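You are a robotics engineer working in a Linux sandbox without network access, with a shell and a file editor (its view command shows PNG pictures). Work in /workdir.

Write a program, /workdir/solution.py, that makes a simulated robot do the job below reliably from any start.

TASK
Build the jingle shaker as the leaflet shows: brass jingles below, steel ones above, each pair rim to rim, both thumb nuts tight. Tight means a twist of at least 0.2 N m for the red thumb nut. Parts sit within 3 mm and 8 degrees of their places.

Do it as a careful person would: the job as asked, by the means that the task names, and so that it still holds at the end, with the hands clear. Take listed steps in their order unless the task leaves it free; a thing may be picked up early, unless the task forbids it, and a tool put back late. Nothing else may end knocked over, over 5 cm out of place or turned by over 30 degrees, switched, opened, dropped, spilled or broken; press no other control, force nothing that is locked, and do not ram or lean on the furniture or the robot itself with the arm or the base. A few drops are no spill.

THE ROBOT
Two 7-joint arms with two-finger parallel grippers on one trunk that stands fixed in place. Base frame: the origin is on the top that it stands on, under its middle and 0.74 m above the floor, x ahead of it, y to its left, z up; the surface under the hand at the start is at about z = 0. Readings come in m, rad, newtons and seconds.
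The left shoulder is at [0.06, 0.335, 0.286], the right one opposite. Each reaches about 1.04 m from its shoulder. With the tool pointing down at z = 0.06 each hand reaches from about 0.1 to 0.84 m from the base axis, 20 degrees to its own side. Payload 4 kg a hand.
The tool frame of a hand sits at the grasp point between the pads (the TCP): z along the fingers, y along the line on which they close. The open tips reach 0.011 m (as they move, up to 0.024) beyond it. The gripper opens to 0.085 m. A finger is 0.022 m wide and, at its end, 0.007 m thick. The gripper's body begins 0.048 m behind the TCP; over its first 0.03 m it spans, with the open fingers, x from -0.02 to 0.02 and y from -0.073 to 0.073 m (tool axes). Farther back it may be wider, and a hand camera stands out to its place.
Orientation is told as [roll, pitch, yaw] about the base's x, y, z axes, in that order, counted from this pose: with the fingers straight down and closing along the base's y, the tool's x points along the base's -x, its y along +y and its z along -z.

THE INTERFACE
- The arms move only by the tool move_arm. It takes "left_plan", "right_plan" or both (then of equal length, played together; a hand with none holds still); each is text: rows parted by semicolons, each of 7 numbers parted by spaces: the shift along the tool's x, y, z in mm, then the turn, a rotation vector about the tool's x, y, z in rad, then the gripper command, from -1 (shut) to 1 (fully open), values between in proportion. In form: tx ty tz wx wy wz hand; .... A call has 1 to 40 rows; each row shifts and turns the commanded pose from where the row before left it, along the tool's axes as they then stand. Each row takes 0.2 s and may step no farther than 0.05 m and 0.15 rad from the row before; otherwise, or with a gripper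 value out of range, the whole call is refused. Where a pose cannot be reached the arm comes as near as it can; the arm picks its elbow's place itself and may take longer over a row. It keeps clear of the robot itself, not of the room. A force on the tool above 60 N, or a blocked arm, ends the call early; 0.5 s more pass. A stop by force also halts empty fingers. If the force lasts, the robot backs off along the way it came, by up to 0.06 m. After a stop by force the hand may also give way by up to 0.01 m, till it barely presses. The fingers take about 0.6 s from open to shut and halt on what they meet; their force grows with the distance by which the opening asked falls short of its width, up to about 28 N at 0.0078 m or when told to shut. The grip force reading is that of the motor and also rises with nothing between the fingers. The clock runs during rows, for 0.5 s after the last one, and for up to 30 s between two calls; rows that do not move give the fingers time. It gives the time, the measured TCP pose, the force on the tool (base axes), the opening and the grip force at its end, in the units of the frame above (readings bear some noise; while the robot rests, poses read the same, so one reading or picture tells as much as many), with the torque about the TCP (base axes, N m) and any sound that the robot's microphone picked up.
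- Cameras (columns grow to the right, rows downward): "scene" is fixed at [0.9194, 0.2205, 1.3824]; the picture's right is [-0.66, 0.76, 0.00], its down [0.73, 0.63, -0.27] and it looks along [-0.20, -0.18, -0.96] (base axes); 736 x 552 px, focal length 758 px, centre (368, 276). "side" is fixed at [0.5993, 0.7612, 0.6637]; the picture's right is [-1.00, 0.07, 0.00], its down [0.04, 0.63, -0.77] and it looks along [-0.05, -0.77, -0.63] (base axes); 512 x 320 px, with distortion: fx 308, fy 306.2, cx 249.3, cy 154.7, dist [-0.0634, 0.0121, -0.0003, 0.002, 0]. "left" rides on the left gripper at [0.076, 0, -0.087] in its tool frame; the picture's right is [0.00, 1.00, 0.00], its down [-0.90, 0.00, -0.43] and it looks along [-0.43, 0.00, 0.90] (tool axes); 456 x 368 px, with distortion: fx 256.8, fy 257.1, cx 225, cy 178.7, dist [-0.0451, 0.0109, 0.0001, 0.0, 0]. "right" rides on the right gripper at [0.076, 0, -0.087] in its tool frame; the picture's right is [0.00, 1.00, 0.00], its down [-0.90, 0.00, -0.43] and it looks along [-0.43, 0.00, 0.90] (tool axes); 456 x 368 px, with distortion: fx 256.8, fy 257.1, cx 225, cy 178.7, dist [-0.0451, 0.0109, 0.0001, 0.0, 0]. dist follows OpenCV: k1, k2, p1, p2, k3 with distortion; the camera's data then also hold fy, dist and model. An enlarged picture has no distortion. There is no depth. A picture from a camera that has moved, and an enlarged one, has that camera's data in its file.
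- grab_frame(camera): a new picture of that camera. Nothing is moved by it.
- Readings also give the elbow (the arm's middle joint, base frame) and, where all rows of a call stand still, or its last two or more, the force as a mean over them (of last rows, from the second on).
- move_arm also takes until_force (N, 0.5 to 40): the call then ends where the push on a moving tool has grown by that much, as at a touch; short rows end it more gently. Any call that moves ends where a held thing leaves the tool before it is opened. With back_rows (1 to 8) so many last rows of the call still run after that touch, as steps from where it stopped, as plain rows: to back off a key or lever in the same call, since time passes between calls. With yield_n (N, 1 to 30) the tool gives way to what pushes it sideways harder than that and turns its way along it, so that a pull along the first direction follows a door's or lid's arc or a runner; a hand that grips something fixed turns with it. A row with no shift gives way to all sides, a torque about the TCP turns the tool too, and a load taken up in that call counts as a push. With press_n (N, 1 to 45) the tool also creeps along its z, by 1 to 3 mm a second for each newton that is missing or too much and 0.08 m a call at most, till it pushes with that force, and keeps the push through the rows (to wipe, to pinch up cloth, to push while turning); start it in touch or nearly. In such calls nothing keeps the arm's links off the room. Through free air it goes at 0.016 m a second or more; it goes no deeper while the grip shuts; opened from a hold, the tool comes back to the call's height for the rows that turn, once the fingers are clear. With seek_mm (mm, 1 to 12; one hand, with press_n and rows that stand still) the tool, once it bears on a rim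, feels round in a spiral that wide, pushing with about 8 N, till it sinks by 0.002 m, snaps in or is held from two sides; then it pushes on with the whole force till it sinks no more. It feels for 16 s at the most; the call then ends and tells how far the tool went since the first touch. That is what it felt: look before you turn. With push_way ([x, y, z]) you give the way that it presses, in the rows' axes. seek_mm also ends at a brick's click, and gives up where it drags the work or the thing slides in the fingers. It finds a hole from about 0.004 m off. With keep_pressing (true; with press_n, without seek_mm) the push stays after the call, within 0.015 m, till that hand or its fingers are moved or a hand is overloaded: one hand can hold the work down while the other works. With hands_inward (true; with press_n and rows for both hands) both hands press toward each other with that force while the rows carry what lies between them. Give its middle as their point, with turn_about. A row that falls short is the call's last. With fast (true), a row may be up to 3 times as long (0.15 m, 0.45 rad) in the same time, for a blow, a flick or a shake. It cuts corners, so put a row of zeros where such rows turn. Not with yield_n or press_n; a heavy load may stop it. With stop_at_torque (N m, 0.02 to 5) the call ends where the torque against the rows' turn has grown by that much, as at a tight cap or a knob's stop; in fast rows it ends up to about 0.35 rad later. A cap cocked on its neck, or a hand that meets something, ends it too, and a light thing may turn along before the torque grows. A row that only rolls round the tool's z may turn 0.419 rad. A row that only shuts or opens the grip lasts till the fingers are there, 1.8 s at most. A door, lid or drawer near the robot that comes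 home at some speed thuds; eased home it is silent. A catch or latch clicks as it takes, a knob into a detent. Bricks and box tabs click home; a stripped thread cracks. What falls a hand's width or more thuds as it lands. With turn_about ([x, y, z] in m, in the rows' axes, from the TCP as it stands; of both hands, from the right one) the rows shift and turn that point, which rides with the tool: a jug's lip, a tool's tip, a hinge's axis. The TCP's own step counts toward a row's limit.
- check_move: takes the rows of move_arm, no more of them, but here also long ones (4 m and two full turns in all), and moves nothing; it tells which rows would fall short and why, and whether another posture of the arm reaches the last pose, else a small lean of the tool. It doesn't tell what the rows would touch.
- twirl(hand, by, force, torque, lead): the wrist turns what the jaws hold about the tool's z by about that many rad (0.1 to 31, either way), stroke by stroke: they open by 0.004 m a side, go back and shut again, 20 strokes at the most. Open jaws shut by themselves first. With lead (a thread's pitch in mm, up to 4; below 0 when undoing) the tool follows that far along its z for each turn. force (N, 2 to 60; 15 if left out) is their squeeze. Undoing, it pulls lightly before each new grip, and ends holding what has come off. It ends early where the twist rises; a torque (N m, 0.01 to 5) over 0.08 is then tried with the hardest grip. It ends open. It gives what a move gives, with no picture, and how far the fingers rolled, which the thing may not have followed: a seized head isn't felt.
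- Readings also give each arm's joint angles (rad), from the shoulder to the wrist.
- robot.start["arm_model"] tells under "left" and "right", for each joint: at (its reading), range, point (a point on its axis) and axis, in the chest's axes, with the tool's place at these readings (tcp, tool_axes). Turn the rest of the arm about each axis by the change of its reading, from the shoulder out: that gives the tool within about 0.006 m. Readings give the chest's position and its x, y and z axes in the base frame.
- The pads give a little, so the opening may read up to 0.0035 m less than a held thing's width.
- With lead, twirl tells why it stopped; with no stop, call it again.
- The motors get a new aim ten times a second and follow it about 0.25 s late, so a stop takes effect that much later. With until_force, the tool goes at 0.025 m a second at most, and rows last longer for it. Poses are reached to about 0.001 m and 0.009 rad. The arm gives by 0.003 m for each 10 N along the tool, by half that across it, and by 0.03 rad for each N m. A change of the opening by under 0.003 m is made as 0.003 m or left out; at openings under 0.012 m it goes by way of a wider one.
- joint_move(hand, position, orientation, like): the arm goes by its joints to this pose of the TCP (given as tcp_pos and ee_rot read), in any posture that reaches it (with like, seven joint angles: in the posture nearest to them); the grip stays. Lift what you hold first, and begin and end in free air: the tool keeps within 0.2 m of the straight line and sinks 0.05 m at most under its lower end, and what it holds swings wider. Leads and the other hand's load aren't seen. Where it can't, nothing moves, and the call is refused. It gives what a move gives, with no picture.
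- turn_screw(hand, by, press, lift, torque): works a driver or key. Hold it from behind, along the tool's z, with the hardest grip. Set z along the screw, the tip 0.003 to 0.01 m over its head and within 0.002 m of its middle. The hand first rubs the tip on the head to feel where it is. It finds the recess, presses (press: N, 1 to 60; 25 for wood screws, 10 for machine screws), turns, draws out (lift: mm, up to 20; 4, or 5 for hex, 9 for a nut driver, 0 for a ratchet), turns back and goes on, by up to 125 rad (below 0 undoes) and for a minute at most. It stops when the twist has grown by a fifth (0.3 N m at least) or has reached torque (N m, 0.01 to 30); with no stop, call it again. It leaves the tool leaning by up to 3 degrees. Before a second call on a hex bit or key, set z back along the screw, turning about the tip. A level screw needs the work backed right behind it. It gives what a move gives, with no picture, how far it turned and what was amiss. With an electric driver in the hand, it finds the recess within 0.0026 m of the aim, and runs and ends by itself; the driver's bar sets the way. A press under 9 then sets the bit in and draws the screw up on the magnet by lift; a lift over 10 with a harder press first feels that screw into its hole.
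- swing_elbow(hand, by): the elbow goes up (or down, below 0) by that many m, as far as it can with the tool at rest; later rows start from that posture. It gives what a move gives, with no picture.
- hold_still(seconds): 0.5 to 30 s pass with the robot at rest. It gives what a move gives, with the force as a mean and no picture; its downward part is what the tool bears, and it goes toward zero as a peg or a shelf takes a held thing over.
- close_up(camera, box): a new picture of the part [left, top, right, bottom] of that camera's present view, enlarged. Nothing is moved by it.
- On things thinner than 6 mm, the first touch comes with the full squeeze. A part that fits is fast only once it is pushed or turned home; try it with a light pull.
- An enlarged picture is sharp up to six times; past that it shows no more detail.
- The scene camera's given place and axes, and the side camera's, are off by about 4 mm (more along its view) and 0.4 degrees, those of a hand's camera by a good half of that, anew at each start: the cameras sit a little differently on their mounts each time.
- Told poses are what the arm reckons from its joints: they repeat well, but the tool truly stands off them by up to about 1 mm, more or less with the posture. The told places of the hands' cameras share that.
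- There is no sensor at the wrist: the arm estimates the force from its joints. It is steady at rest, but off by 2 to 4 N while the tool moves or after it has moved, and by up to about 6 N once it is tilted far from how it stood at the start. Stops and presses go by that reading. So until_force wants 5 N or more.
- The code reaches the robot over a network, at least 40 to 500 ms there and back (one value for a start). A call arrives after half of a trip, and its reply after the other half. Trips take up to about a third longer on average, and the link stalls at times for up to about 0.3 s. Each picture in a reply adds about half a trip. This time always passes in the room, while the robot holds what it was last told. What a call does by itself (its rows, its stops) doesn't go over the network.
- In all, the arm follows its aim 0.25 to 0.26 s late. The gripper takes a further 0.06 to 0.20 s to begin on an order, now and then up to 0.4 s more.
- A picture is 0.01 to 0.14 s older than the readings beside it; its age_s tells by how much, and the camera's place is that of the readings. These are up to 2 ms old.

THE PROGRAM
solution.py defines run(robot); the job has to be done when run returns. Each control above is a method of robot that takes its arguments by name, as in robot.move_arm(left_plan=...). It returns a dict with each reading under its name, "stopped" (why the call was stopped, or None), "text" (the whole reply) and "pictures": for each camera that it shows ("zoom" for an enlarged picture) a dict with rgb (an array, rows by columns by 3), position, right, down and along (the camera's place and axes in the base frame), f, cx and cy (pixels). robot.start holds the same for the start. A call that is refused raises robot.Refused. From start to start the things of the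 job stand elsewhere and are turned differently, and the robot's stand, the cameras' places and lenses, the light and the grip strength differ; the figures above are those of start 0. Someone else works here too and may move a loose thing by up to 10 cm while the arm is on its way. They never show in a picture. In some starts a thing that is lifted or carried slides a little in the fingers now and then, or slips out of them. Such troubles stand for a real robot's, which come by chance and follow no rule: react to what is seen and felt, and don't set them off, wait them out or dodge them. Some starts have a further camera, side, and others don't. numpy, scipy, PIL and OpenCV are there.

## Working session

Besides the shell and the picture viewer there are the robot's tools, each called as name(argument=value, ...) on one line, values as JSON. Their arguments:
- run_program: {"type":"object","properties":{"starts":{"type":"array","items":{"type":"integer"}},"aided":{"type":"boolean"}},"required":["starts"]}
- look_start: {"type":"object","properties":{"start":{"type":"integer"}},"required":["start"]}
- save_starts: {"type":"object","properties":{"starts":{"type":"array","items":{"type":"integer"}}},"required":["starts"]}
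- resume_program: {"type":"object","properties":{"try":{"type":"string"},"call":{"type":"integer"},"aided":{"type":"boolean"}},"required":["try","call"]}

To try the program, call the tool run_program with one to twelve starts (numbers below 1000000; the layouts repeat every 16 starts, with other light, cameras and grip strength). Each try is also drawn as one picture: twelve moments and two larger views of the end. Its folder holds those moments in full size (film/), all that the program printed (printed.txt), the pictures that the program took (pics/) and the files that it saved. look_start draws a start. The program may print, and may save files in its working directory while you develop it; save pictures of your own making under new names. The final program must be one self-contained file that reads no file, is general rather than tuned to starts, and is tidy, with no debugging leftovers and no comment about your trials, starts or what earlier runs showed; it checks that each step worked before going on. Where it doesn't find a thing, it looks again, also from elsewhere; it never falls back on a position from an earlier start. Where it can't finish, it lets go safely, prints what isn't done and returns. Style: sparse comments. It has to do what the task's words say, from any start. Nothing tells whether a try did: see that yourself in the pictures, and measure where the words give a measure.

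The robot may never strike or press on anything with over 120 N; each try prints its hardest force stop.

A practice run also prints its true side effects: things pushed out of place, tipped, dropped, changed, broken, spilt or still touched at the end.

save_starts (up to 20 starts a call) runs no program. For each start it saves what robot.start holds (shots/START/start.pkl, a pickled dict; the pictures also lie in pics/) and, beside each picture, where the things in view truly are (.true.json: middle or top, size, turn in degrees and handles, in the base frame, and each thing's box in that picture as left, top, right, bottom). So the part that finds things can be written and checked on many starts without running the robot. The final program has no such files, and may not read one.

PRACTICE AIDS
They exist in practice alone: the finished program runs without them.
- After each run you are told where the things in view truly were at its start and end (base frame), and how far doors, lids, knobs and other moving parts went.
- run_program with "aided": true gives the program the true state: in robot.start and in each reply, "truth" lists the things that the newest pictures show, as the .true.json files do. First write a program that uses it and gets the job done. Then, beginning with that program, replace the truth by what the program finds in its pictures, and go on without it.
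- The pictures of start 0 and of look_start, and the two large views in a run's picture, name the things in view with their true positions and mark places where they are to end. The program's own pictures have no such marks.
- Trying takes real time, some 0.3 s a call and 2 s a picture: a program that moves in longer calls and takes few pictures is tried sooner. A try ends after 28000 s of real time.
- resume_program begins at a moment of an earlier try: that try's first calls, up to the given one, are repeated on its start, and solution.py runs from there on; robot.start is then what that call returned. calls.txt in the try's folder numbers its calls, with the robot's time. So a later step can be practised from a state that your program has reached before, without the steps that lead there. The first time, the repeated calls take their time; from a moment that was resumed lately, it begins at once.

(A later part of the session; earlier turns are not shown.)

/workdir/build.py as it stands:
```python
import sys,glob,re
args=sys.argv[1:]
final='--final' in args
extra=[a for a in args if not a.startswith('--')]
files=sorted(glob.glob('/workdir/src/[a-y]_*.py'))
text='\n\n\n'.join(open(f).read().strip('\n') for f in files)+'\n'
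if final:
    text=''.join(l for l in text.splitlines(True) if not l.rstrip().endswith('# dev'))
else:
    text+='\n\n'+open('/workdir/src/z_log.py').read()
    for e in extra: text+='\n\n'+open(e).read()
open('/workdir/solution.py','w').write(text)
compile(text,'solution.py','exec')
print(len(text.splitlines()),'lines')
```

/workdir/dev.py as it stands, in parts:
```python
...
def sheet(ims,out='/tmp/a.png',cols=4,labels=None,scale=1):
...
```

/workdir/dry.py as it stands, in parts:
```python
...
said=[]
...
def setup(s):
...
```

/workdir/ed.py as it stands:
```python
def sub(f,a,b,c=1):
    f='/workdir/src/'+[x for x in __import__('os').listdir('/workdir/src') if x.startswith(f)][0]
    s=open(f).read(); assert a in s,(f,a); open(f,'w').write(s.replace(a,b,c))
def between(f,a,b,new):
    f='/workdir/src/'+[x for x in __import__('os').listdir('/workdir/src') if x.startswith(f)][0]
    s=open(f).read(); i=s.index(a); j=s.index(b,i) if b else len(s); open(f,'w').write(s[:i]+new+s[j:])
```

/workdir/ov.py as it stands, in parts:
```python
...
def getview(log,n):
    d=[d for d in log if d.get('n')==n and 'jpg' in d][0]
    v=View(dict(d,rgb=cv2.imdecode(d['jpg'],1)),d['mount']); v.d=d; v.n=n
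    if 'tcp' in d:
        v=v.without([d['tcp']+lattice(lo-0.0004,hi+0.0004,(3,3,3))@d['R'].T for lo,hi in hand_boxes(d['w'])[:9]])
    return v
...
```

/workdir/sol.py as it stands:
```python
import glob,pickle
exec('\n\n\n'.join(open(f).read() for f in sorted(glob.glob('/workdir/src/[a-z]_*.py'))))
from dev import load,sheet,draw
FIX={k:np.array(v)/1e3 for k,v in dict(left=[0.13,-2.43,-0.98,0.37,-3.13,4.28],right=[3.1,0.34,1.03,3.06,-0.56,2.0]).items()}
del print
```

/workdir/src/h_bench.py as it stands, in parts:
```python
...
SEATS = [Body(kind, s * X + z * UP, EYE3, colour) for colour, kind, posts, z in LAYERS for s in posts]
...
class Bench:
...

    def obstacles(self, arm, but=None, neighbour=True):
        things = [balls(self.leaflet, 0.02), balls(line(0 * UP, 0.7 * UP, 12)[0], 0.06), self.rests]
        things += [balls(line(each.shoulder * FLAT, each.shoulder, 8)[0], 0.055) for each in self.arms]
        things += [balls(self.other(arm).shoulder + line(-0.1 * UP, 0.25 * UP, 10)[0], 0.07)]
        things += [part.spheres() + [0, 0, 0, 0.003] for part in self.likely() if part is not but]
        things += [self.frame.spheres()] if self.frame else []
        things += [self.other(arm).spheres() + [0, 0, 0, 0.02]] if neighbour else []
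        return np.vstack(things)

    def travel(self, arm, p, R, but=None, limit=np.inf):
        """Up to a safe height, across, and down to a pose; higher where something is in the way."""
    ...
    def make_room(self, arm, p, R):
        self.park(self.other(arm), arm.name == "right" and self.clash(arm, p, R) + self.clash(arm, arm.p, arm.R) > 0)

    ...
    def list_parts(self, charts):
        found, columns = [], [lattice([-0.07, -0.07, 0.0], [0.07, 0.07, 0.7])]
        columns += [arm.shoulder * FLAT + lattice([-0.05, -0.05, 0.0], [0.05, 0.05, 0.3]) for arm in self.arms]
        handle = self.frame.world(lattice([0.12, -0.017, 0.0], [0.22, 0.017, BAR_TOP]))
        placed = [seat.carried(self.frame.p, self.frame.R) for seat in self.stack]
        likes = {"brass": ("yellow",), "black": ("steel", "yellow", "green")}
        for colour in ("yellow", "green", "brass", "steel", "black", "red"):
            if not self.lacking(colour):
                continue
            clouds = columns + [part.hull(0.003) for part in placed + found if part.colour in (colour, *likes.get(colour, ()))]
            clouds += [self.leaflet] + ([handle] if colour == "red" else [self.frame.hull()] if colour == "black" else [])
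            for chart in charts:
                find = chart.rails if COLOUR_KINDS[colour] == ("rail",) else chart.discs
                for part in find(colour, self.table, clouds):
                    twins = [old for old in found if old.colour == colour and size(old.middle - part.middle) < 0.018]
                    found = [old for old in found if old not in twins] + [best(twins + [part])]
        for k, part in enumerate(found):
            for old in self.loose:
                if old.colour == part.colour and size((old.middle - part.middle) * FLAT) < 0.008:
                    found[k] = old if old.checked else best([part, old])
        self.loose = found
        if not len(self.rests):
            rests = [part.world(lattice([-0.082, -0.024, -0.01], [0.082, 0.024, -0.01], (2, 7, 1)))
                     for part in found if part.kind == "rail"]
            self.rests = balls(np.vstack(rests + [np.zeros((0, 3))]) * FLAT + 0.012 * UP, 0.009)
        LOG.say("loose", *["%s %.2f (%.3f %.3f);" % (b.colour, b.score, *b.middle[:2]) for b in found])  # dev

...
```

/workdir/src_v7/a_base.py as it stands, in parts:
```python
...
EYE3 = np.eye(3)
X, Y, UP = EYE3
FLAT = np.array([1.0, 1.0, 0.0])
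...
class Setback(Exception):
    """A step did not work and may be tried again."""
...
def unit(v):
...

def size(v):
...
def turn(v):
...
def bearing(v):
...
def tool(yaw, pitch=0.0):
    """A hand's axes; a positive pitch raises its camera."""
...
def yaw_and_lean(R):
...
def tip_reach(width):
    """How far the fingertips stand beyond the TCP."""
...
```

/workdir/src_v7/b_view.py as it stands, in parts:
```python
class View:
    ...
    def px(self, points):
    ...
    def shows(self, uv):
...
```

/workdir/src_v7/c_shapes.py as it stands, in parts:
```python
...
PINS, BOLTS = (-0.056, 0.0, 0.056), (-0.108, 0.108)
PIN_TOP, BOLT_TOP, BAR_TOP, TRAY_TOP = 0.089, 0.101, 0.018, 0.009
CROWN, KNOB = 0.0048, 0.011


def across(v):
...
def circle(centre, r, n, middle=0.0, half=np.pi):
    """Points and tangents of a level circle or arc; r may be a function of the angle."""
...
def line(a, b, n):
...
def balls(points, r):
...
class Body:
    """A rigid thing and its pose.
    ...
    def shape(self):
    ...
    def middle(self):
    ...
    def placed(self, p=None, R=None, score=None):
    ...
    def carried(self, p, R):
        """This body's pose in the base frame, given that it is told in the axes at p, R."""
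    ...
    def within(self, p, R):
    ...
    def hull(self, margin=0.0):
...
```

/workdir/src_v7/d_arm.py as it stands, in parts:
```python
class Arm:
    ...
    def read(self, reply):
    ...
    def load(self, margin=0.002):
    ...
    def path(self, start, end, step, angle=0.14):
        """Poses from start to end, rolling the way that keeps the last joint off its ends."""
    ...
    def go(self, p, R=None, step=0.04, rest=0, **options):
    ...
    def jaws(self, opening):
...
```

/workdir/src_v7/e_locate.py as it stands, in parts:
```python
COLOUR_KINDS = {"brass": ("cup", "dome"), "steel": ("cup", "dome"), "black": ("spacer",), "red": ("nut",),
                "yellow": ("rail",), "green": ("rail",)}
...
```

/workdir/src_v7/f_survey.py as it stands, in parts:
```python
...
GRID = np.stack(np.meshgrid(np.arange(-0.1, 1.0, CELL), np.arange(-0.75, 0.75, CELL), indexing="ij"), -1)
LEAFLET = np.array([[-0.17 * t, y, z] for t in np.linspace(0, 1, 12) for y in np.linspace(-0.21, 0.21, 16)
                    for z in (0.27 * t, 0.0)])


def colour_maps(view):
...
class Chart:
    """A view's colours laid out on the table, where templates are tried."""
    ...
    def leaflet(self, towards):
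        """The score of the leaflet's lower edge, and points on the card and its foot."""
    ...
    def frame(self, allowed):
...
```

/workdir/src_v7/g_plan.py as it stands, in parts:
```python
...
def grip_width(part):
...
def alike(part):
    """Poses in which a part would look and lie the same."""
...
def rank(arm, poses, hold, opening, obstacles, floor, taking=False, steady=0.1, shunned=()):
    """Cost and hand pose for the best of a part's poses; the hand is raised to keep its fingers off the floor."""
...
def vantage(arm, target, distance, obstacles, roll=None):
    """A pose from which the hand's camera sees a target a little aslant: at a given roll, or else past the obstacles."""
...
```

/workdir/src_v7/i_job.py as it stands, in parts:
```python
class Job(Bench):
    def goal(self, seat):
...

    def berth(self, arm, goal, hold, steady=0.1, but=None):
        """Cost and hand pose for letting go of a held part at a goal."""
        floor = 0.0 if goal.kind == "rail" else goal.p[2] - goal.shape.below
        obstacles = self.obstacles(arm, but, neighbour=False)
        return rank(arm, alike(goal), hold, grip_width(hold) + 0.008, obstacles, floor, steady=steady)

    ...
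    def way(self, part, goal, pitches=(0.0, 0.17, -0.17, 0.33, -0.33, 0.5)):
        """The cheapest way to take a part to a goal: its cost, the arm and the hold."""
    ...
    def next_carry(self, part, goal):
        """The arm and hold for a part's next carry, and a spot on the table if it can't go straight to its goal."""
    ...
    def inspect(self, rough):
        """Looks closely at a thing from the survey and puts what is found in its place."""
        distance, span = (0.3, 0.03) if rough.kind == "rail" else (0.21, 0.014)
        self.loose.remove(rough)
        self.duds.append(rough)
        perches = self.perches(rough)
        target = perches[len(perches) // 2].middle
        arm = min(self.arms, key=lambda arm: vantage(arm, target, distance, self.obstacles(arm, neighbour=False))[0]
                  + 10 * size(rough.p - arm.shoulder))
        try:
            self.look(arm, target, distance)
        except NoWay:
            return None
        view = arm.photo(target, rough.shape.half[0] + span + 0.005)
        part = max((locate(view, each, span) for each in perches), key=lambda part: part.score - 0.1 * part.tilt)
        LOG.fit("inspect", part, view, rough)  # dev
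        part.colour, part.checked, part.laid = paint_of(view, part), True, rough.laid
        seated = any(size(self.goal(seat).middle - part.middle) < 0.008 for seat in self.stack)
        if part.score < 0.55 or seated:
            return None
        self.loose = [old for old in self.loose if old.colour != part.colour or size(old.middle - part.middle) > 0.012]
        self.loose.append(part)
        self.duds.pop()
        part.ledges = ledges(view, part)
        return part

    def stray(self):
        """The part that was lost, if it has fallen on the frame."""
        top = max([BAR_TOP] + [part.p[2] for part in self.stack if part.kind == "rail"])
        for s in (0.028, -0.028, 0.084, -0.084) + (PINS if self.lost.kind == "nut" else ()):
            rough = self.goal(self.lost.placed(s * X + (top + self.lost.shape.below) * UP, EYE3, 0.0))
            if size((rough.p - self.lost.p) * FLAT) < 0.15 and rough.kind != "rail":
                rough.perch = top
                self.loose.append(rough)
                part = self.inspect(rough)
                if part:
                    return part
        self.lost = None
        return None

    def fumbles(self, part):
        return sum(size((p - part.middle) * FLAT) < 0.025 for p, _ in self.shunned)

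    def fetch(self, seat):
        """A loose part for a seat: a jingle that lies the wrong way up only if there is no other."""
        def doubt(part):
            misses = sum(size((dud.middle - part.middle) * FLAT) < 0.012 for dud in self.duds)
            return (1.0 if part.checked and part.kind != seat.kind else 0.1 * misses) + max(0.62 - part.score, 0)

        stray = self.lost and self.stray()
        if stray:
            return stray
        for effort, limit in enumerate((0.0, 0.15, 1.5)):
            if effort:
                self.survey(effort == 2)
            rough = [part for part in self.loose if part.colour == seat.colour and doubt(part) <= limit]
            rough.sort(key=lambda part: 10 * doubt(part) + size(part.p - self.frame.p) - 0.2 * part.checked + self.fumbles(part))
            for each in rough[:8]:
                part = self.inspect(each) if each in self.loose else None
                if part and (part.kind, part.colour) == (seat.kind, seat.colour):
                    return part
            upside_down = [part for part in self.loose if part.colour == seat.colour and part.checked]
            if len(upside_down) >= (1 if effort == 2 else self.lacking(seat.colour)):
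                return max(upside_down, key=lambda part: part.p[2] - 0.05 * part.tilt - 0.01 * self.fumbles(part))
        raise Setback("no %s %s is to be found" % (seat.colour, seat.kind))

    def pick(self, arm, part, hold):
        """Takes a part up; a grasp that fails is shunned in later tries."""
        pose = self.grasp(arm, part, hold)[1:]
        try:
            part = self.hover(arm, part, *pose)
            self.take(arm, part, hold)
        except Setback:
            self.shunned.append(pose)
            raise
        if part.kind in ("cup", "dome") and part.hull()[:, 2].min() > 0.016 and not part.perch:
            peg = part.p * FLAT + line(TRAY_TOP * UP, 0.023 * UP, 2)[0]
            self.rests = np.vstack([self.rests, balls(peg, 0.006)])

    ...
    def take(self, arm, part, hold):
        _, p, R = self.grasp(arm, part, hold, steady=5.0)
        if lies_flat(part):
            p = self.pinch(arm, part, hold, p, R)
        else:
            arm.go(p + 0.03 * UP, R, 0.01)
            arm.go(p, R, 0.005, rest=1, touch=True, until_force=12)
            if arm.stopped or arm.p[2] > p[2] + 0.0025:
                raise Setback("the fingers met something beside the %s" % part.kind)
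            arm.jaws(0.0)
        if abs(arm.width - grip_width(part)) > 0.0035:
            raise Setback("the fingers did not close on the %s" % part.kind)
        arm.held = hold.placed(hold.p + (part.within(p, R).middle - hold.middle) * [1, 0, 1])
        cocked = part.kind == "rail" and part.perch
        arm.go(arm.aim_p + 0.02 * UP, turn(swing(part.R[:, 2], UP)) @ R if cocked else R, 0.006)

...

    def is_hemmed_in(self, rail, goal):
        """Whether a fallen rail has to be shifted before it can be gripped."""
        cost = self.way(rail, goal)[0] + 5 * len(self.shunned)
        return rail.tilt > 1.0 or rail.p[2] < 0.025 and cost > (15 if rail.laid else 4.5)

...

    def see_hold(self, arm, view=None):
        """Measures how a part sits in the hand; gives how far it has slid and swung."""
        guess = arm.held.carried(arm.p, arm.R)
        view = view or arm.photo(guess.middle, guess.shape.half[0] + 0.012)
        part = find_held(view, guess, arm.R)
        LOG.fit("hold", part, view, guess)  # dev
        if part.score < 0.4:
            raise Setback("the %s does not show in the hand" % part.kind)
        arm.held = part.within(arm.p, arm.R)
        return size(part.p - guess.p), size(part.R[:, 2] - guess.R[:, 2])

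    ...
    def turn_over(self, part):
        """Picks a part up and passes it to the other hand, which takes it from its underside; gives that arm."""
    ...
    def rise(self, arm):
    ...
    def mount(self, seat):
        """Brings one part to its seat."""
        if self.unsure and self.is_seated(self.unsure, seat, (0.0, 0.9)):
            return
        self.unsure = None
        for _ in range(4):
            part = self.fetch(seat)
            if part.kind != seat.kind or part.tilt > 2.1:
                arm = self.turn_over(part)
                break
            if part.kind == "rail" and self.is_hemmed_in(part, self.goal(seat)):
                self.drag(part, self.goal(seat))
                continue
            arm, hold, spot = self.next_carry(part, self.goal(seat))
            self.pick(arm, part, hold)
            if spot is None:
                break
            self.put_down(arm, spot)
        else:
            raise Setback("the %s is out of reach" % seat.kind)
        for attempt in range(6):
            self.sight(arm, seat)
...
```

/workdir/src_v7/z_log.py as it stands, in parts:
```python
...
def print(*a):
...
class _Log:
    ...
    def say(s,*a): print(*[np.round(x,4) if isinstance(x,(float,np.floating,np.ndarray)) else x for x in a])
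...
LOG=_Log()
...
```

```bash
cd /workdir && cat dry.py | head -50; cat ov.py; cat ed.py; cat resume.py; grep -h "Setback" runs/0{19,2,3}*_start*/log.txt | sed -E 's/[0-9]+/N/g' | cut -c1-90 | sort | uniq -c | sort -rn | head -40
```

```text
import sys,time,json; sys.path.insert(0,'/workdir')
from sol import *
class R:
    class Refused(Exception): pass
L=pickle.load(open('/workdir/layouts.pkl','rb'))
LY={0:((0.70,0.30),0.1),1:((0.69,0.30),0.0),2:((0.71,0.33),0.2),4:((0.72,0.28),0.1),8:((0.54,0.18),1.4),11:((0.63,0.09),1.5),14:((0.68,0.27),0.2)}
NT={0:((0.35,0.21),0.55,3.2),2:((0.37,0.25),1.05,3.2),12:((0.36,0.27),1.05,3.2),6:((0.67,0.11),0.5,0)}
said=[]
LOG.say=lambda *a:said.append(a)
def setup(s):
    r=R(); r.start=pickle.load(open('shots/%d/start.pkl'%s,'rb')); J=Job(r); l=L[s]
    J.frame=Body('frame',*l['frame']); J.frame.stack=J.stack; J.leaflet=l['leaflet']; J.rests=l['rests']; J.bare=l['bare']; J.table=l['table']
    for a in J.arms:
        a.hazards=J.leaflet[J.leaflet[:,2]>0.1]; a.p,a.R=J.rest_pose(a); a.rebase(); a.elbow=a.posture(a.p,a.R)[1]; a.opening=a.width=0.05
    for t in json.load(open('shots/%d/pics/000_scene.true.json'%s))['things']:
        if 'jingle' in t['name'] and 'leaf' not in t['name']:
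            k='dome' if t['tilt']>90 else 'cup'
            J.loose.append(Body(k,[*t['centre'][:2],0.02 if k=='dome' else 0.0273],EYE3,t['name'].split()[0]))
    for c,n in (('black',4),('red',2),('yellow',1),('green',1)):
        for k,cc,p,Rr,sc in [b for b in l['loose'] if b[1]==c and b[4]>0.6][:n]:
            b=Body(k,p,Rr,c); b.p[2]={'black':0.026,'red':0.015}.get(c,0.031)+(0.009 if c in('black','red') and abs(p[1]-0.24)<0.08 and p[0]<0.68 else 0)
            if c=='black' and s in LY and size(p[:2]-LY[s][0])<0.02:
                ax=heading(LY[s][1]); b=Body(k,np.r_[p[:2],0.01]+0.013*ax,turn(np.pi/2*across(ax)),c)
            if c=='red' and s in NT and size(p[:2]-NT[s][0])<0.02:
                b=Body(k,np.r_[p[:2],0.019],turn(NT[s][1]*across(heading(NT[s][2]))),c)
            J.loose.append(b)
    for b in J.loose: b.score=1
    return J
if __name__=='__main__':
  for s in eval(sys.argv[1]):
    J=setup(s); t=time.time(); out=[]
    cal=[vantage(a,J.frame.world(0.05*UP),0.26,J.obstacles(a,neighbour=False),roll)[0] for a in J.arms for roll in (-1.4,0,1.4)]
    for seat in SEATS:
        c=[b for b in J.loose if (b.kind,b.colour)==(seat.kind,seat.colour)]
        if not c: out.append('-'); J.stack.append(seat); continue
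        b=min(c,key=lambda b:size(b.p-J.frame.p)); txt=seat.kind[0]+':'
        vc=min(vantage(a,b.middle,0.3 if b.kind=='rail' else 0.21,J.obstacles(a,neighbour=False))[0] for a in J.arms)
        if vc>3: txt+='v%.0f '%vc
        for _ in range(4):
            said.clear()
            try: arm,hold,spot=J.next_carry(b,J.goal(seat))
            except Setback as e: txt+='FAIL(%.0f,%.0f)'%(said[0][1],said[1][1]); break
            J.loose.remove(b)
            if spot is None: txt+='%s%.1f'%(arm.name[0],said[0][1])+('p%.2f'%(np.pi-hold.tilt) if np.pi-hold.tilt>0.01 and hold.tilt>0.01 else ''); break
            txt+='(%.0f)%s%.1fp%.2f>'%(said[0][1],arm.name[0],said[1][1],np.pi-hold.tilt); b=spot; b.laid=True; b.score=1; J.loose.append(b)
        out.append(txt); J.stack.append(seat)
    st=[]
    for nuts in ((J.stack[-1],{J.stack[-2]:0}),(J.stack[-2],{RAIL_END:0,J.stack[-1]:3})):
        said.clear(); J.stances(*nuts); st.append(min(said[0][1]))
    print(s,'cal',np.round(cal,1),' '.join(out),st,'t%.0f'%(time.time()-t),flush=True)
# usage: python ov.py RUN "[n,...]" [cols] [scale] [raw]
import sys; sys.path.insert(0,'/workdir')
from sol import *
def getview(log,n):
    d=[d for d in log if d.get('n')==n and 'jpg' in d][0]
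    v=View(dict(d,rgb=cv2.imdecode(d['jpg'],1)),d['mount']); v.d=d; v.n=n
    if 'tcp' in d:
        v=v.without([d['tcp']+lattice(lo-0.0004,hi+0.0004,(3,3,3))@d['R'].T for lo,hi in hand_boxes(d['w'])[:9]])
    return v
def getfits(log,n):
    out=[]
    for d in log:
        if d.get('n')==n and 'fit' in d:
            b=Body(d['kind'],d['p'],d['R'],d['colour']); b.score=d['score']; b.stack=[Body(k,p) for k,p in d['stack']]; b.tag=d['fit']
            b.ref=Body(d['ref_kind'],d['ref_p'],d['ref_R'],d['colour']); b.ref.stack=b.stack; out.append(b)
    return out
def overlay(v,bodies,s=1):
    im=cv2.resize((v.rgb*(1-0.25*v.hidden[...,None])).astype(np.uint8),None,fx=s,fy=s,interpolation=cv2.INTER_CUBIC)
    for b in bodies:
        P=b.edges(v.p)[0]; im=draw(v,P[v.shows(v.px(P))],(0,255,255) if b.kind=='nut' else (255,0,255),im,s)
    return im
if __name__=='__main__':
    log=load(sys.argv[1]); ims=[];lab=[]
    for n in eval(sys.argv[2]):
        v=getview(log,n); f=getfits(log,n)
        ims.append(overlay(v,[] if 'raw' in sys.argv else f,456/v.w)); lab.append('#%d '%n+' '.join('%s %.2f'%(b.tag,b.score) for b in f))
    sheet(ims,cols=int(sys.argv[3]) if len(sys.argv)>3 else 4,labels=lab,scale=float(sys.argv[4]) if len(sys.argv)>4 else 1)
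def sub(f,a,b,c=1):
    f='/workdir/src/'+[x for x in __import__('os').listdir('/workdir/src') if x.startswith(f)][0]
    s=open(f).read(); assert a in s,(f,a); open(f,'w').write(s.replace(a,b,c))
def between(f,a,b,new):
    f='/workdir/src/'+[x for x in __import__('os').listdir('/workdir/src') if x.startswith(f)][0]
    s=open(f).read(); i=s.index(a); j=s.index(b,i) if b else len(s); open(f,'w').write(s[:i]+new+s[j:])
import sys,glob,re
# usage: python resume.py RUN SEAT [index]  -> builds solution.py that resumes there
run,seat=sys.argv[1],int(sys.argv[2]); k=int(sys.argv[3]) if len(sys.argv)>3 else 0
from dev import rundir
import pickle,os
d=rundir(run)
f=sorted(glob.glob(d+'/state_%02d_*.pkl'%seat),key=os.path.getmtime)[k]; st=pickle.load(open(f,'rb'))
calls=[l.split() for l in open(d+'/calls.txt') if l[0].isdigit()]
c=[int(l[0]) for l in calls if abs(float(l[1])-st['t'])<0.06 and l[3]=='move_arm']
print('try',os.path.basename(d),'call',c)
open('/tmp/extra.py','w').write("""
def _prep(self):
    st=pickle.load(open(%r,'rb'))
    for a,m in zip(self.arms,st['mounts']): a.mount=m; a.hazards=st['leaflet'][st['leaflet'][:,2]>0.1]
    self.frame=Body('frame',*st['frame']); self.frame.stack=self.stack; self.stack+=[s.placed(s.p.copy()) for s in SEATS[:st['n']]]
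    self.scene_mount,self.rests,self.leaflet=st['scene'],st['rests'],st['leaflet']
    self.survey()
Job.prepare=_prep
"""%f)
os.system('python /workdir/build.py /tmp/extra.py '+' '.join(sys.argv[4:]))
     66 Setback: dropped on purpose
     37 Setback: no red nut is to be found
     25 Setback: the cup is not in its place
     20 Setback: the dome slipped out
     19 Setback: the cup slipped out
     16 Setback: no brass dome is to be found
     15 Setback: stopped in row N (left hand): the held thing left the tool; the commanded pose is
     14 Setback: the fingers did not close on the dome
     14 Setback: stopped in row N (right hand): the held thing left the tool; the commanded pose i
     13 Setback: the spacer slipped out
     13 Setback: the fingers met something beside the cup
     12 Setback: the fingers slid over the dome
     11 Setback: the rail slipped out
     10 Setback: the left arm did not get where it was sent
      9 Setback: the spacer is not where it was
      9 Setback: the right arm did not get where it was sent
      8 Setback: the nut slipped out
      8 Setback: no black spacer is to be found
      5 Setback: the rail is not where it was
      5 Setback: the fingers met something beside the rail
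      4 Setback: no green rail is to be found
      3 Setback: the fingers met something at the handle
      3 Setback: the fingers did not close on the spacer
      2 Setback: the fingers met something beside the dome
      2 Setback: the fingers did not close on the rail
      2 Setback: the fingers did not close on the nut
      2 Setback: the fingers did not close on the cup
      1 Setback: the spacer cannot be reached
      1 Setback: the rail does not go ongrep: runs/019*_start*/log.txt: No such file or directory
```

```bash
cd /workdir && cat > /tmp/lf.py <<'E'
import sys,json; sys.path.insert(0,'/workdir')
from sol import *
L=pickle.load(open('/workdir/layouts.pkl','rb'))
for s in range(16):
    T=[t for t in json.load(open('shots/%d/pics/000_scene.true.json'%s))['things'] if 'leaf' in t['name']]
    lf=L[s]['leaflet']; e=lf[:32].mean(0); b=lf[-32:].mean(0); n=unit((e-b)*FLAT)
    for t in T: print(s,np.round(e,3),round(np.degrees(bearing(n)),1),{k:v for k,v in t.items() if k not in('box','name')},'along',np.round((np.array(t['centre'])-e)@n,4),np.round((np.array(t['centre'])-e)@across(n),4))
E
python /tmp/lf.py; grep -n -E "survey|FIT|loose" runs/031_start7/log.txt | sed -n '/^10[6-9]/,$p' | head -24 | cut -c1-170; cat sol.py
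```

```text
1063:survey False (0.8943394422531128, array([ 0.4975, -0.0125,  0.    ]), -1.2431853071795864) True
1064:loose
1069:  FIT sight_frame #227 frame None score 0.85 [489.9 -14.4  -0. ] d [-0.2 -0.1 -0. ] tilt 0.0 yaw -70.16
1070:  FIT seat #228 nut red score 0.15 [ 529.9 -119.7  112.8] d [ 2.9 -3.3  1.1] tilt 4.1 
1075:  FIT sight_frame #229 frame None score 0.81 [489.8 -14.7  -0. ] d [-0.1 -0.3 -0. ] tilt 0.0 yaw -70.14
1076:  FIT seat #230 nut red score 0.09 [ 530.  -116.1  112.7] d [3.4 0.3 0.9] tilt 1.1 
1084:  FIT inspect #231 nut red score 0.00 [499.4 -41.1 105. ] d [0. 0. 0.] tilt 0.0 
1092:  FIT inspect #232 nut red score 0.00 [480.3  11.6 105. ] d [0. 0. 0.] tilt 0.0 
1100:  FIT inspect #233 nut red score 0.00 [518.4 -93.7 105. ] d [0. 0. 0.] tilt 0.0 
1104:  FIT inspect #234 nut red score 0.00 [489.8 -14.7 105. ] d [0. 0. 0.] tilt 0.0 
1108:  FIT inspect #235 nut red score 0.00 [508.9 -67.4 105. ] d [0. 0. 0.] tilt 0.0 
1112:survey False (0.8948377370834351, array([ 0.4975, -0.0125,  0.    ]), -1.2431853071795864) True
1113:loose
1136:survey True (0.8953161835670471, array([ 0.4975, -0.0125,  0.    ]), -1.2431853071795864) True
1137:loose
1139:survey False (0.8959147930145264, array([ 0.4975, -0.0125,  0.    ]), -1.2431853071795864) True
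1140:loose
1141:survey False (0.8947927355766296, array([ 0.4975, -0.0125,  0.    ]), -1.2431853071795864) True
1142:loose
1165:survey True (0.8949235081672668, array([ 0.4975, -0.0125,  0.    ]), -1.2431853071795864) True
1166:loose
1168:survey False (0.8953826427459717, array([ 0.4975, -0.0125,  0.    ]), -1.2431853071795864) True
1169:loose
1170:survey False (0.8962147235870361, array([ 0.4975, -0.0125,  0.    ]), -1.2431853071795864) True
import glob,pickle
exec('\n\n\n'.join(open(f).read() for f in sorted(glob.glob('/workdir/src/[a-z]_*.py'))))
from dev import load,sheet,draw
FIX={k:np.array(v)/1e3 for k,v in dict(left=[0.13,-2.43,-0.98,0.37,-3.13,4.28],right=[3.1,0.34,1.03,3.06,-0.56,2.0]).items()}
del print
```

```bash
cd /workdir && cat > /tmp/lf2.py <<'E'
import sys,json; sys.path.insert(0,'/workdir')
from ov import *
log=load('31.7'); st=pickle.load(open(sorted(glob.glob('runs/031_start7/state_19*'))[-1],'rb'))
ims=[];lab=[]
lf=st['leaflet']; e=lf[:32].mean(0); print(e)
for n in range(236,246):
    v=getview(log,n); s=456/v.w*1.0
    im=cv2.resize(v.rgb.astype(np.uint8),None,fx=s,fy=s)
    P=lf[::2]; P=P[v.shows(v.px(P))]
    if len(P)<20: continue
    for u in v.px(P)*s: cv2.circle(im,tuple(int(x) for x in u),1,(0,0,255),-1)
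    ims.append(cv2.resize(im,(456,368))); lab.append(str(n))
sheet(ims,cols=3,labels=lab,scale=1)
E
python /tmp/lf2.py
```

```text
[ 0.2975 -0.0175  0.    ]
```

View /tmp/a.png

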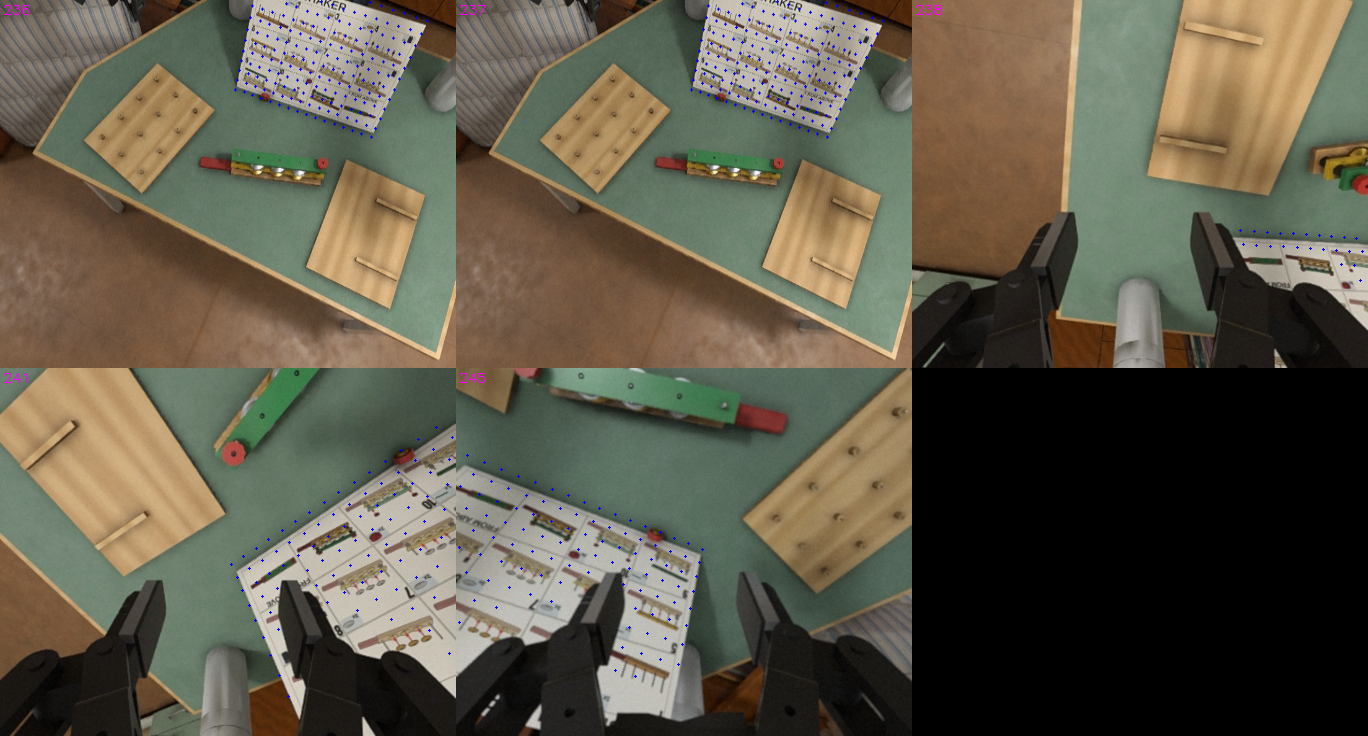

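```bash
cd /workdir && cp -r src src_v7b && cat > /tmp/e1.py <<'E'
import sys; sys.path.insert(0,'/workdir')
from ed import *
sub('f_','''LEAFLET = np.array([[-0.17 * t, y, z] for t in np.linspace(0, 1, 12) for y in np.linspace(-0.21, 0.21, 16)
                    for z in (0.27 * t, 0.0)])''','''LEAFLET = np.array([[-0.17 * t, y, z] for t in np.linspace(0, 1, 12) for y in np.linspace(-0.21, 0.21, 16)
                    for z in (0.27 * t, 0.0)])''')
sub('h_','''    def obstacles(self, arm, but=None, neighbour=True):
        things = [balls(self.leaflet, 0.02), balls(line(0 * UP, 0.7 * UP, 12)[0], 0.06), self.rests]''','''    def obstacles(self, arm, but=None, neighbour=True):
        things = [balls(self.leaflet[FOOT:], 0.02), balls(line(0 * UP, 0.7 * UP, 12)[0], 0.06), self.rests]''')
sub('h_','''            clouds += [self.leaflet] + ([handle] if colour == "red" else [self.frame.hull()] if colour == "black" else [])''',
'''            clouds += [self.leaflet if colour == "steel" else self.leaflet[FOOT:]]
            clouds += {"red": [handle], "black": [self.frame.hull()]}.get(colour, [])''')
sub('f_','''                    for z in (0.27 * t, 0.0)])
''','''                    for z in (0.27 * t, 0.0)])
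FOOT = 64  # So many of the leaflet's points lie along its foot, where a part that rolls may come to rest.
''')
E
python /tmp/e1.py; cat > /tmp/lf3.py <<'E'
import sys,json; sys.path.insert(0,'/workdir')
from ov import *
import dry
from dry import *
log=load('31.7'); st=pickle.load(open(sorted(glob.glob('runs/031_start7/state_19*'))[-1],'rb'))
J=setup(7); J.frame=Body('frame',*st['frame']); J.frame.stack=J.stack; J.stack+=SEATS[:19]; J.leaflet=st['leaflet']; J.loose=[]
for ns in ([236],range(237,246)):
    said.clear(); J.list_parts([Chart(getview(log,n)) for n in ns]); print(said)
# all colours
J.stack[:]=[]; said.clear(); J.list_parts([Chart(getview(log,n)) for n in range(237,246)])
print([(b.colour,round(b.score,2),b.p[:2]) for b in J.loose if cdist([b.p],J.leaflet).min()<0.05])
J.stack+=SEATS[:19]; J.loose=[]
lf=J.leaflet; e=lf[:32].mean(0); n=unit((e-lf[-32:].mean(0))*FLAT); e=e-0.01*n
for y in (-0.15,0,0.15):
  o=e+y*across(n)
  for name,b in (('nut up',Body('nut',o+0.012*n+0.015*UP,EYE3,'red')),('nut lean',Body('nut',o+0.008*n+0.02*UP,turn(1.0*across(n)),'red')),
               ('spacer lying',Body('spacer',o+0.006*n+0.01*UP+0.013*across(n),turn(-np.pi/2*n),'black')),('spacer end on',Body('spacer',o+0.026*n+0.01*UP,turn(np.pi/2*across(n)),'black')),
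               ('cup',Body('cup',o+0.02*n+0.0054*UP,EYE3,'brass')),('dome',Body('dome',o+0.022*n+0.0006*UP,EYE3,'brass'))):
    b.score=1;J.loose=[b]; k={'nut':19,'spacer':16,'cup':0,'dome':3}[b.kind]; J.stack[:]=SEATS[:k]; said.clear()
    vc=[round(vantage(a,b.middle,0.21,J.obstacles(a,neighbour=False))[0],1) for a in J.arms]
    try: J.next_carry(b,J.goal(SEATS[k]))
    except Setback as x: print(x)
    print(y,name,vc,[(s[0],round(s[1],1)) for s in said])
E
python /tmp/lf3.py
```

```text
[('loose', 'red 0.61 (0.313 -0.133);')]
[('loose', 'red 0.61 (0.313 -0.133);')]
[('black', 0.39, array([ 0.305 , -0.2325])), ('black', 0.42, array([0.295, 0.02 ])), ('black', 0.43, array([ 0.3175, -0.1925])), ('black', 0.44, array([ 0.3   , -0.0275])), ('black', 0.51, array([ 0.2625, -0.26  ])), ('black', 0.59, array([ 0.31  , -0.1075])), ('black', 0.47, array([0.29  , 0.0725])), ('black', 0.66, array([ 0.32 , -0.165])), ('black', 0.46, array([0.2825, 0.12  ])), ('black', 0.5, array([0.275 , 0.1625])), ('black', 0.32, array([0.2875, 0.0475])), ('red', 0.61, array([ 0.3125, -0.1325]))]
-0.15 nut up [0.0, 0.1] [('way', np.float64(1.7))]
-0.15 nut lean [0.1, 0.1] [('way', np.float64(1.2))]
-0.15 spacer lying [0.0, 0.1] [('way', np.float64(211.8)), ('relay', np.float64(60.5))]
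-0.15 spacer end on [0.0, 0.1] [('way', np.float64(257.6)), ('relay', np.float64(15.2))]
-0.15 cup [0.0, 0.1] [('way', np.float64(3.6))]
-0.15 dome [0.0, 0.0] [('way', np.float64(36.8)), ('relay', np.float64(35.9))]
0 nut up [0.1, 0.0] [('way', np.float64(2.4))]
0 nut lean [0.1, 0.0] [('way', np.float64(1.1))]
0 spacer lying [0.1, 0.0] [('way', np.float64(485.3)), ('relay', np.float64(59.7))]
0 spacer end on [0.1, 0.0] [('way', np.float64(296.0)), ('relay', np.float64(14.7))]
0 cup [0.0, 0.0] [('way', np.float64(1.5))]
0 dome [0.0, 0.0] [('way', np.float64(48.4)), ('relay', np.float64(47.5))]
0.15 nut up [0.0, 0.0] [('way', np.float64(2.4))]
0.15 nut lean [0.0, 0.1] [('way', np.float64(1.1))]
0.15 spacer lying [0.0, 0.0] [('way', np.float64(299.5)), ('relay', np.float64(60.9))]
0.15 spacer end on [0.0, 0.0] [('way', np.float64(111.9)), ('relay', np.float64(14.7))]
0.15 cup [0.0, 0.0] [('way', np.float64(2.6))]
0.15 dome [0.0, 0.0] [('way', np.float64(44.9)), ('relay', np.float64(44.8))]
```

```bash
cd /workdir && cat > /tmp/e2.py <<'E'
import sys; sys.path.insert(0,'/workdir')
from ed import *
sub('h_','''            clouds += [self.leaflet if colour == "steel" else self.leaflet[FOOT:]]''',
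'''            clouds += [self.leaflet[FOOT:] if charts[1:] and colour != "steel" else self.leaflet]''')
sub('i_','''    def berth(self, arm, goal''','''    def deck(self):
        """The height of the bar, or of the last rail put on."""
        return max([BAR_TOP] + [part.p[2] for part in self.stack if part.kind == "rail"])

    def berth(self, arm, goal''')
sub('i_','''        self.duds.pop()
''','''        self.duds.pop()
        if part.kind != "rail":
            part.perch = self.deck() * all(np.abs(part.within(self.frame.p, self.frame.R).middle[:2]) < self.frame.shape.half)
''')
between('i_','''    def stray(self):''','''    def fumbles''','''    def stray(self):
        """The part that was lost, if it has fallen on the frame."""
        places = (0.028, -0.028, 0.084, -0.084) + (PINS if self.lost.kind == "nut" else ())
        roughs = [self.goal(self.lost.placed(s * X + (self.deck() + self.lost.shape.below) * UP, EYE3, 0.0)) for s in places]
        for rough in sorted(roughs, key=lambda rough: size(rough.p - self.lost.p)):
            if size((rough.p - self.lost.p) * FLAT) < 0.15 and rough.kind != "rail":
                rough.perch = self.deck()
                self.loose.append(rough)
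                part = self.inspect(rough)
                if part:
                    return part
        self.lost = None
        return None

''')
sub('i_','''(0.3, 0.03) if rough.kind == "rail" else (0.21, 0.014)''','''(0.3, 0.03) if rough.kind == "rail" else (0.21, 0.024 if rough.perch else 0.014)''')
sub('i_','''        raise Setback("no %s %s is to be found"''','''        self.lost = self.goal(seat)
        raise Setback("no %s %s is to be found"''')
sub('i_','''            arm.jaws(0.0)
        if abs(arm.width - grip_width(part)) > 0.0035:
            raise Setback("the fingers did not close on the %s" % part.kind)
''','''            arm.jaws(grip_width(part) - 0.009)
            arm.opening = 0.0
        if abs(arm.width - grip_width(part)) > 0.0035:
            arm.jaws(grip_width(part) + 0.008)
            raise Setback("the fingers did not close on the %s" % part.kind)
''')
between('i_','''    def is_hemmed_in(''','''    def see_hold''','''    def is_hemmed_in(self, part, goal):
        """Whether a fallen part has to be shifted before it can be gripped."""
        if part.kind == "rail":
            cost = self.way(part, goal)[0] + 5 * len(self.shunned)
            return part.tilt > 1.0 or part.p[2] < 0.025 and cost > (15 if part.laid else 4.5)
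        elusive = self.fumbles(part) or (part.kind, part.perch) == ("dome", BAR_TOP)
        return part.kind in JINGLES and part.perch and part.tilt < 0.5 and elusive

    def drag(self, part, goal):
        """Draws a part sideways by the fingertips: off the frame, out of a tight spot, or over if it stands on edge."""
        self.loose.remove(part)
        if part.kind == "rail":
            if part.tilt > 1.0:
                part = part.placed(part.middle + part.shape.half[1] * UP, turn(UP * bearing(part.R[:, 0])))
            top, opening = part, 0.05
            shift = min((k * 0.045 * unit(part.R[:, 1] * FLAT) for k in (-1, 1)),
                        key=lambda shift: self.way(part.placed(part.p + shift), goal)[0])
        else:
            top, opening = Body("rail", part.middle + part.shape.above / 2 * UP, self.frame.R), 0.0
            aside = (part.middle - self.frame.p) @ self.frame.R[:, 1]
            shift = (np.copysign(0.04, aside) - aside) * self.frame.R[:, 1]
        holds = [top.placed(tip_reach(opening) * UP, tool(yaw, pitch).T) for pitch in (0.0, 0.25, -0.25)
                 for yaw in ((np.pi / 2,) if opening else (0.0, 0.5, -0.5))]
        (_, p, R), arm = min(((rank(arm, alike(top), hold, opening, self.obstacles(arm, neighbour=False), 0.0), arm)
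                              for arm in self.arms for hold in holds), key=lambda option: option[0][0])
        LOG.say("NOTE drag", _, arm.name, shift, part.kind, yaw_and_lean(self.frame.R.T @ R))  # dev
        self.make_room(arm, p, R)
        arm.opening = opening
        self.travel(arm, p + 0.02 * UP, R)
        arm.go(p - 0.012 * UP, R, 0.002, rest=1, touch=True, until_force=12)
        arm.go(arm.p - 0.0025 * UP, R, 0.002, touch=True)
        arm.go(arm.aim_p + shift, R, 0.005, touch=True)
        self.rise(arm)
        part.laid, part.perch, self.shunned = True, 0.0, []
        self.loose.append(part.placed(part.p + shift))

''')
sub('i_','''            if part.kind != seat.kind or part.tilt > 2.1:
                arm = self.turn_over(part)
                break
            if part.kind == "rail" and self.is_hemmed_in(part, self.goal(seat)):
                self.drag(part, self.goal(seat))
                continue
''','''            if self.is_hemmed_in(part, self.goal(seat)):
                self.drag(part, self.goal(seat))
                continue
            if part.kind != seat.kind or part.tilt > 2.1:
                arm = self.turn_over(part)
                break
''')
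sub('c_','''CROWN, KNOB = 0.0048, 0.011
''','''CROWN, KNOB = 0.0048, 0.011
JINGLES = ("cup", "dome")
''')
import os,re
for f in os.listdir('/workdir/src'):
    p='/workdir/src/'+f
    if f.endswith('.py'):
        s=open(p).read(); s=s.replace('in ("cup", "dome")','in JINGLES').replace(': ("cup", "dome")',': JINGLES'); open(p,'w').write(s)
E
python /tmp/e2.py; grep -n JINGLES src/*.py | cut -c1-140
```

```text
src/c_shapes.py:6:JINGLES = ("cup", "dome")
src/e_locate.py:1:COLOUR_KINDS = {"brass": JINGLES, "steel": JINGLES, "black": ("spacer",), "red": ("nut",),
src/i_job.py:155:        if part.kind in JINGLES and part.hull()[:, 2].min() > 0.016 and not part.perch:
src/i_job.py:215:        return part.kind in JINGLES and part.perch and part.tilt < 0.5 and elusive
src/i_job.py:628:    return PIN_TOP if seat.kind in JINGLES else BOLT_TOP
```

```bash
cd /workdir && python - <<'E'
from ed import *
sub('i_','arm.jaws(grip_width(part) - 0.009)','arm.jaws(0.035 if part.kind in JINGLES else 0.0)')
E
cat > exp_bar.py <<'E'
_old_build=Job.build
def _build(self):
    seed=int(abs(sum(self.robot.start['left_tcp_pos'])+3*sum(self.robot.start['right_tcp_pos']))*1e4)+SEED
    rng=np.random.default_rng(seed); old=Job.thread; done=set()
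    when={FIRST+int(rng.integers(0,3)),FIRST+int(rng.integers(3,6))}
    def thread(self,arm,seat,nudge):
        n=len(self.stack)
        if n not in done and n in when:
            done.add(n)
            s=seat.p[0]+rng.choice([-0.027,0.027],p=[0.65,0.35])
            _,p,R=self.berth(arm,self.goal(seat.placed(np.array([s,rng.uniform(-0.008,0.008),seat.p[2]+0.022]))),arm.held,steady=5.0)
            arm.go(np.r_[p[:2],arm.aim_p[2]],R,0.02,rest=1)
            arm.go(p,R,0.005,touch=True,until_force=10)
            print('NOTE DROP',seat.kind,np.round((arm.held.carried(arm.p,arm.R).p-self.goal(seat).p)@self.frame.R*1000,1))
            held,arm.held=arm.held,None
            arm.jaws(arm.width+0.008); self.rise(arm); arm.jaws(0.0); arm.held=held
            raise Setback('dropped on purpose')
        return old(self,arm,seat,nudge)
    oldm=Job.mount
    def mount(self,seat):
        if len(self.stack)>=FIRST+6: raise KeyboardInterrupt
        oldm(self,seat)
    Job.thread=thread; Job.mount=mount
    try: _old_build(self)
    except KeyboardInterrupt: pass
Job.build=_build
SEED=0; FIRST=0
E
python build.py exp_bar.py
```

```text
1942 lines
```

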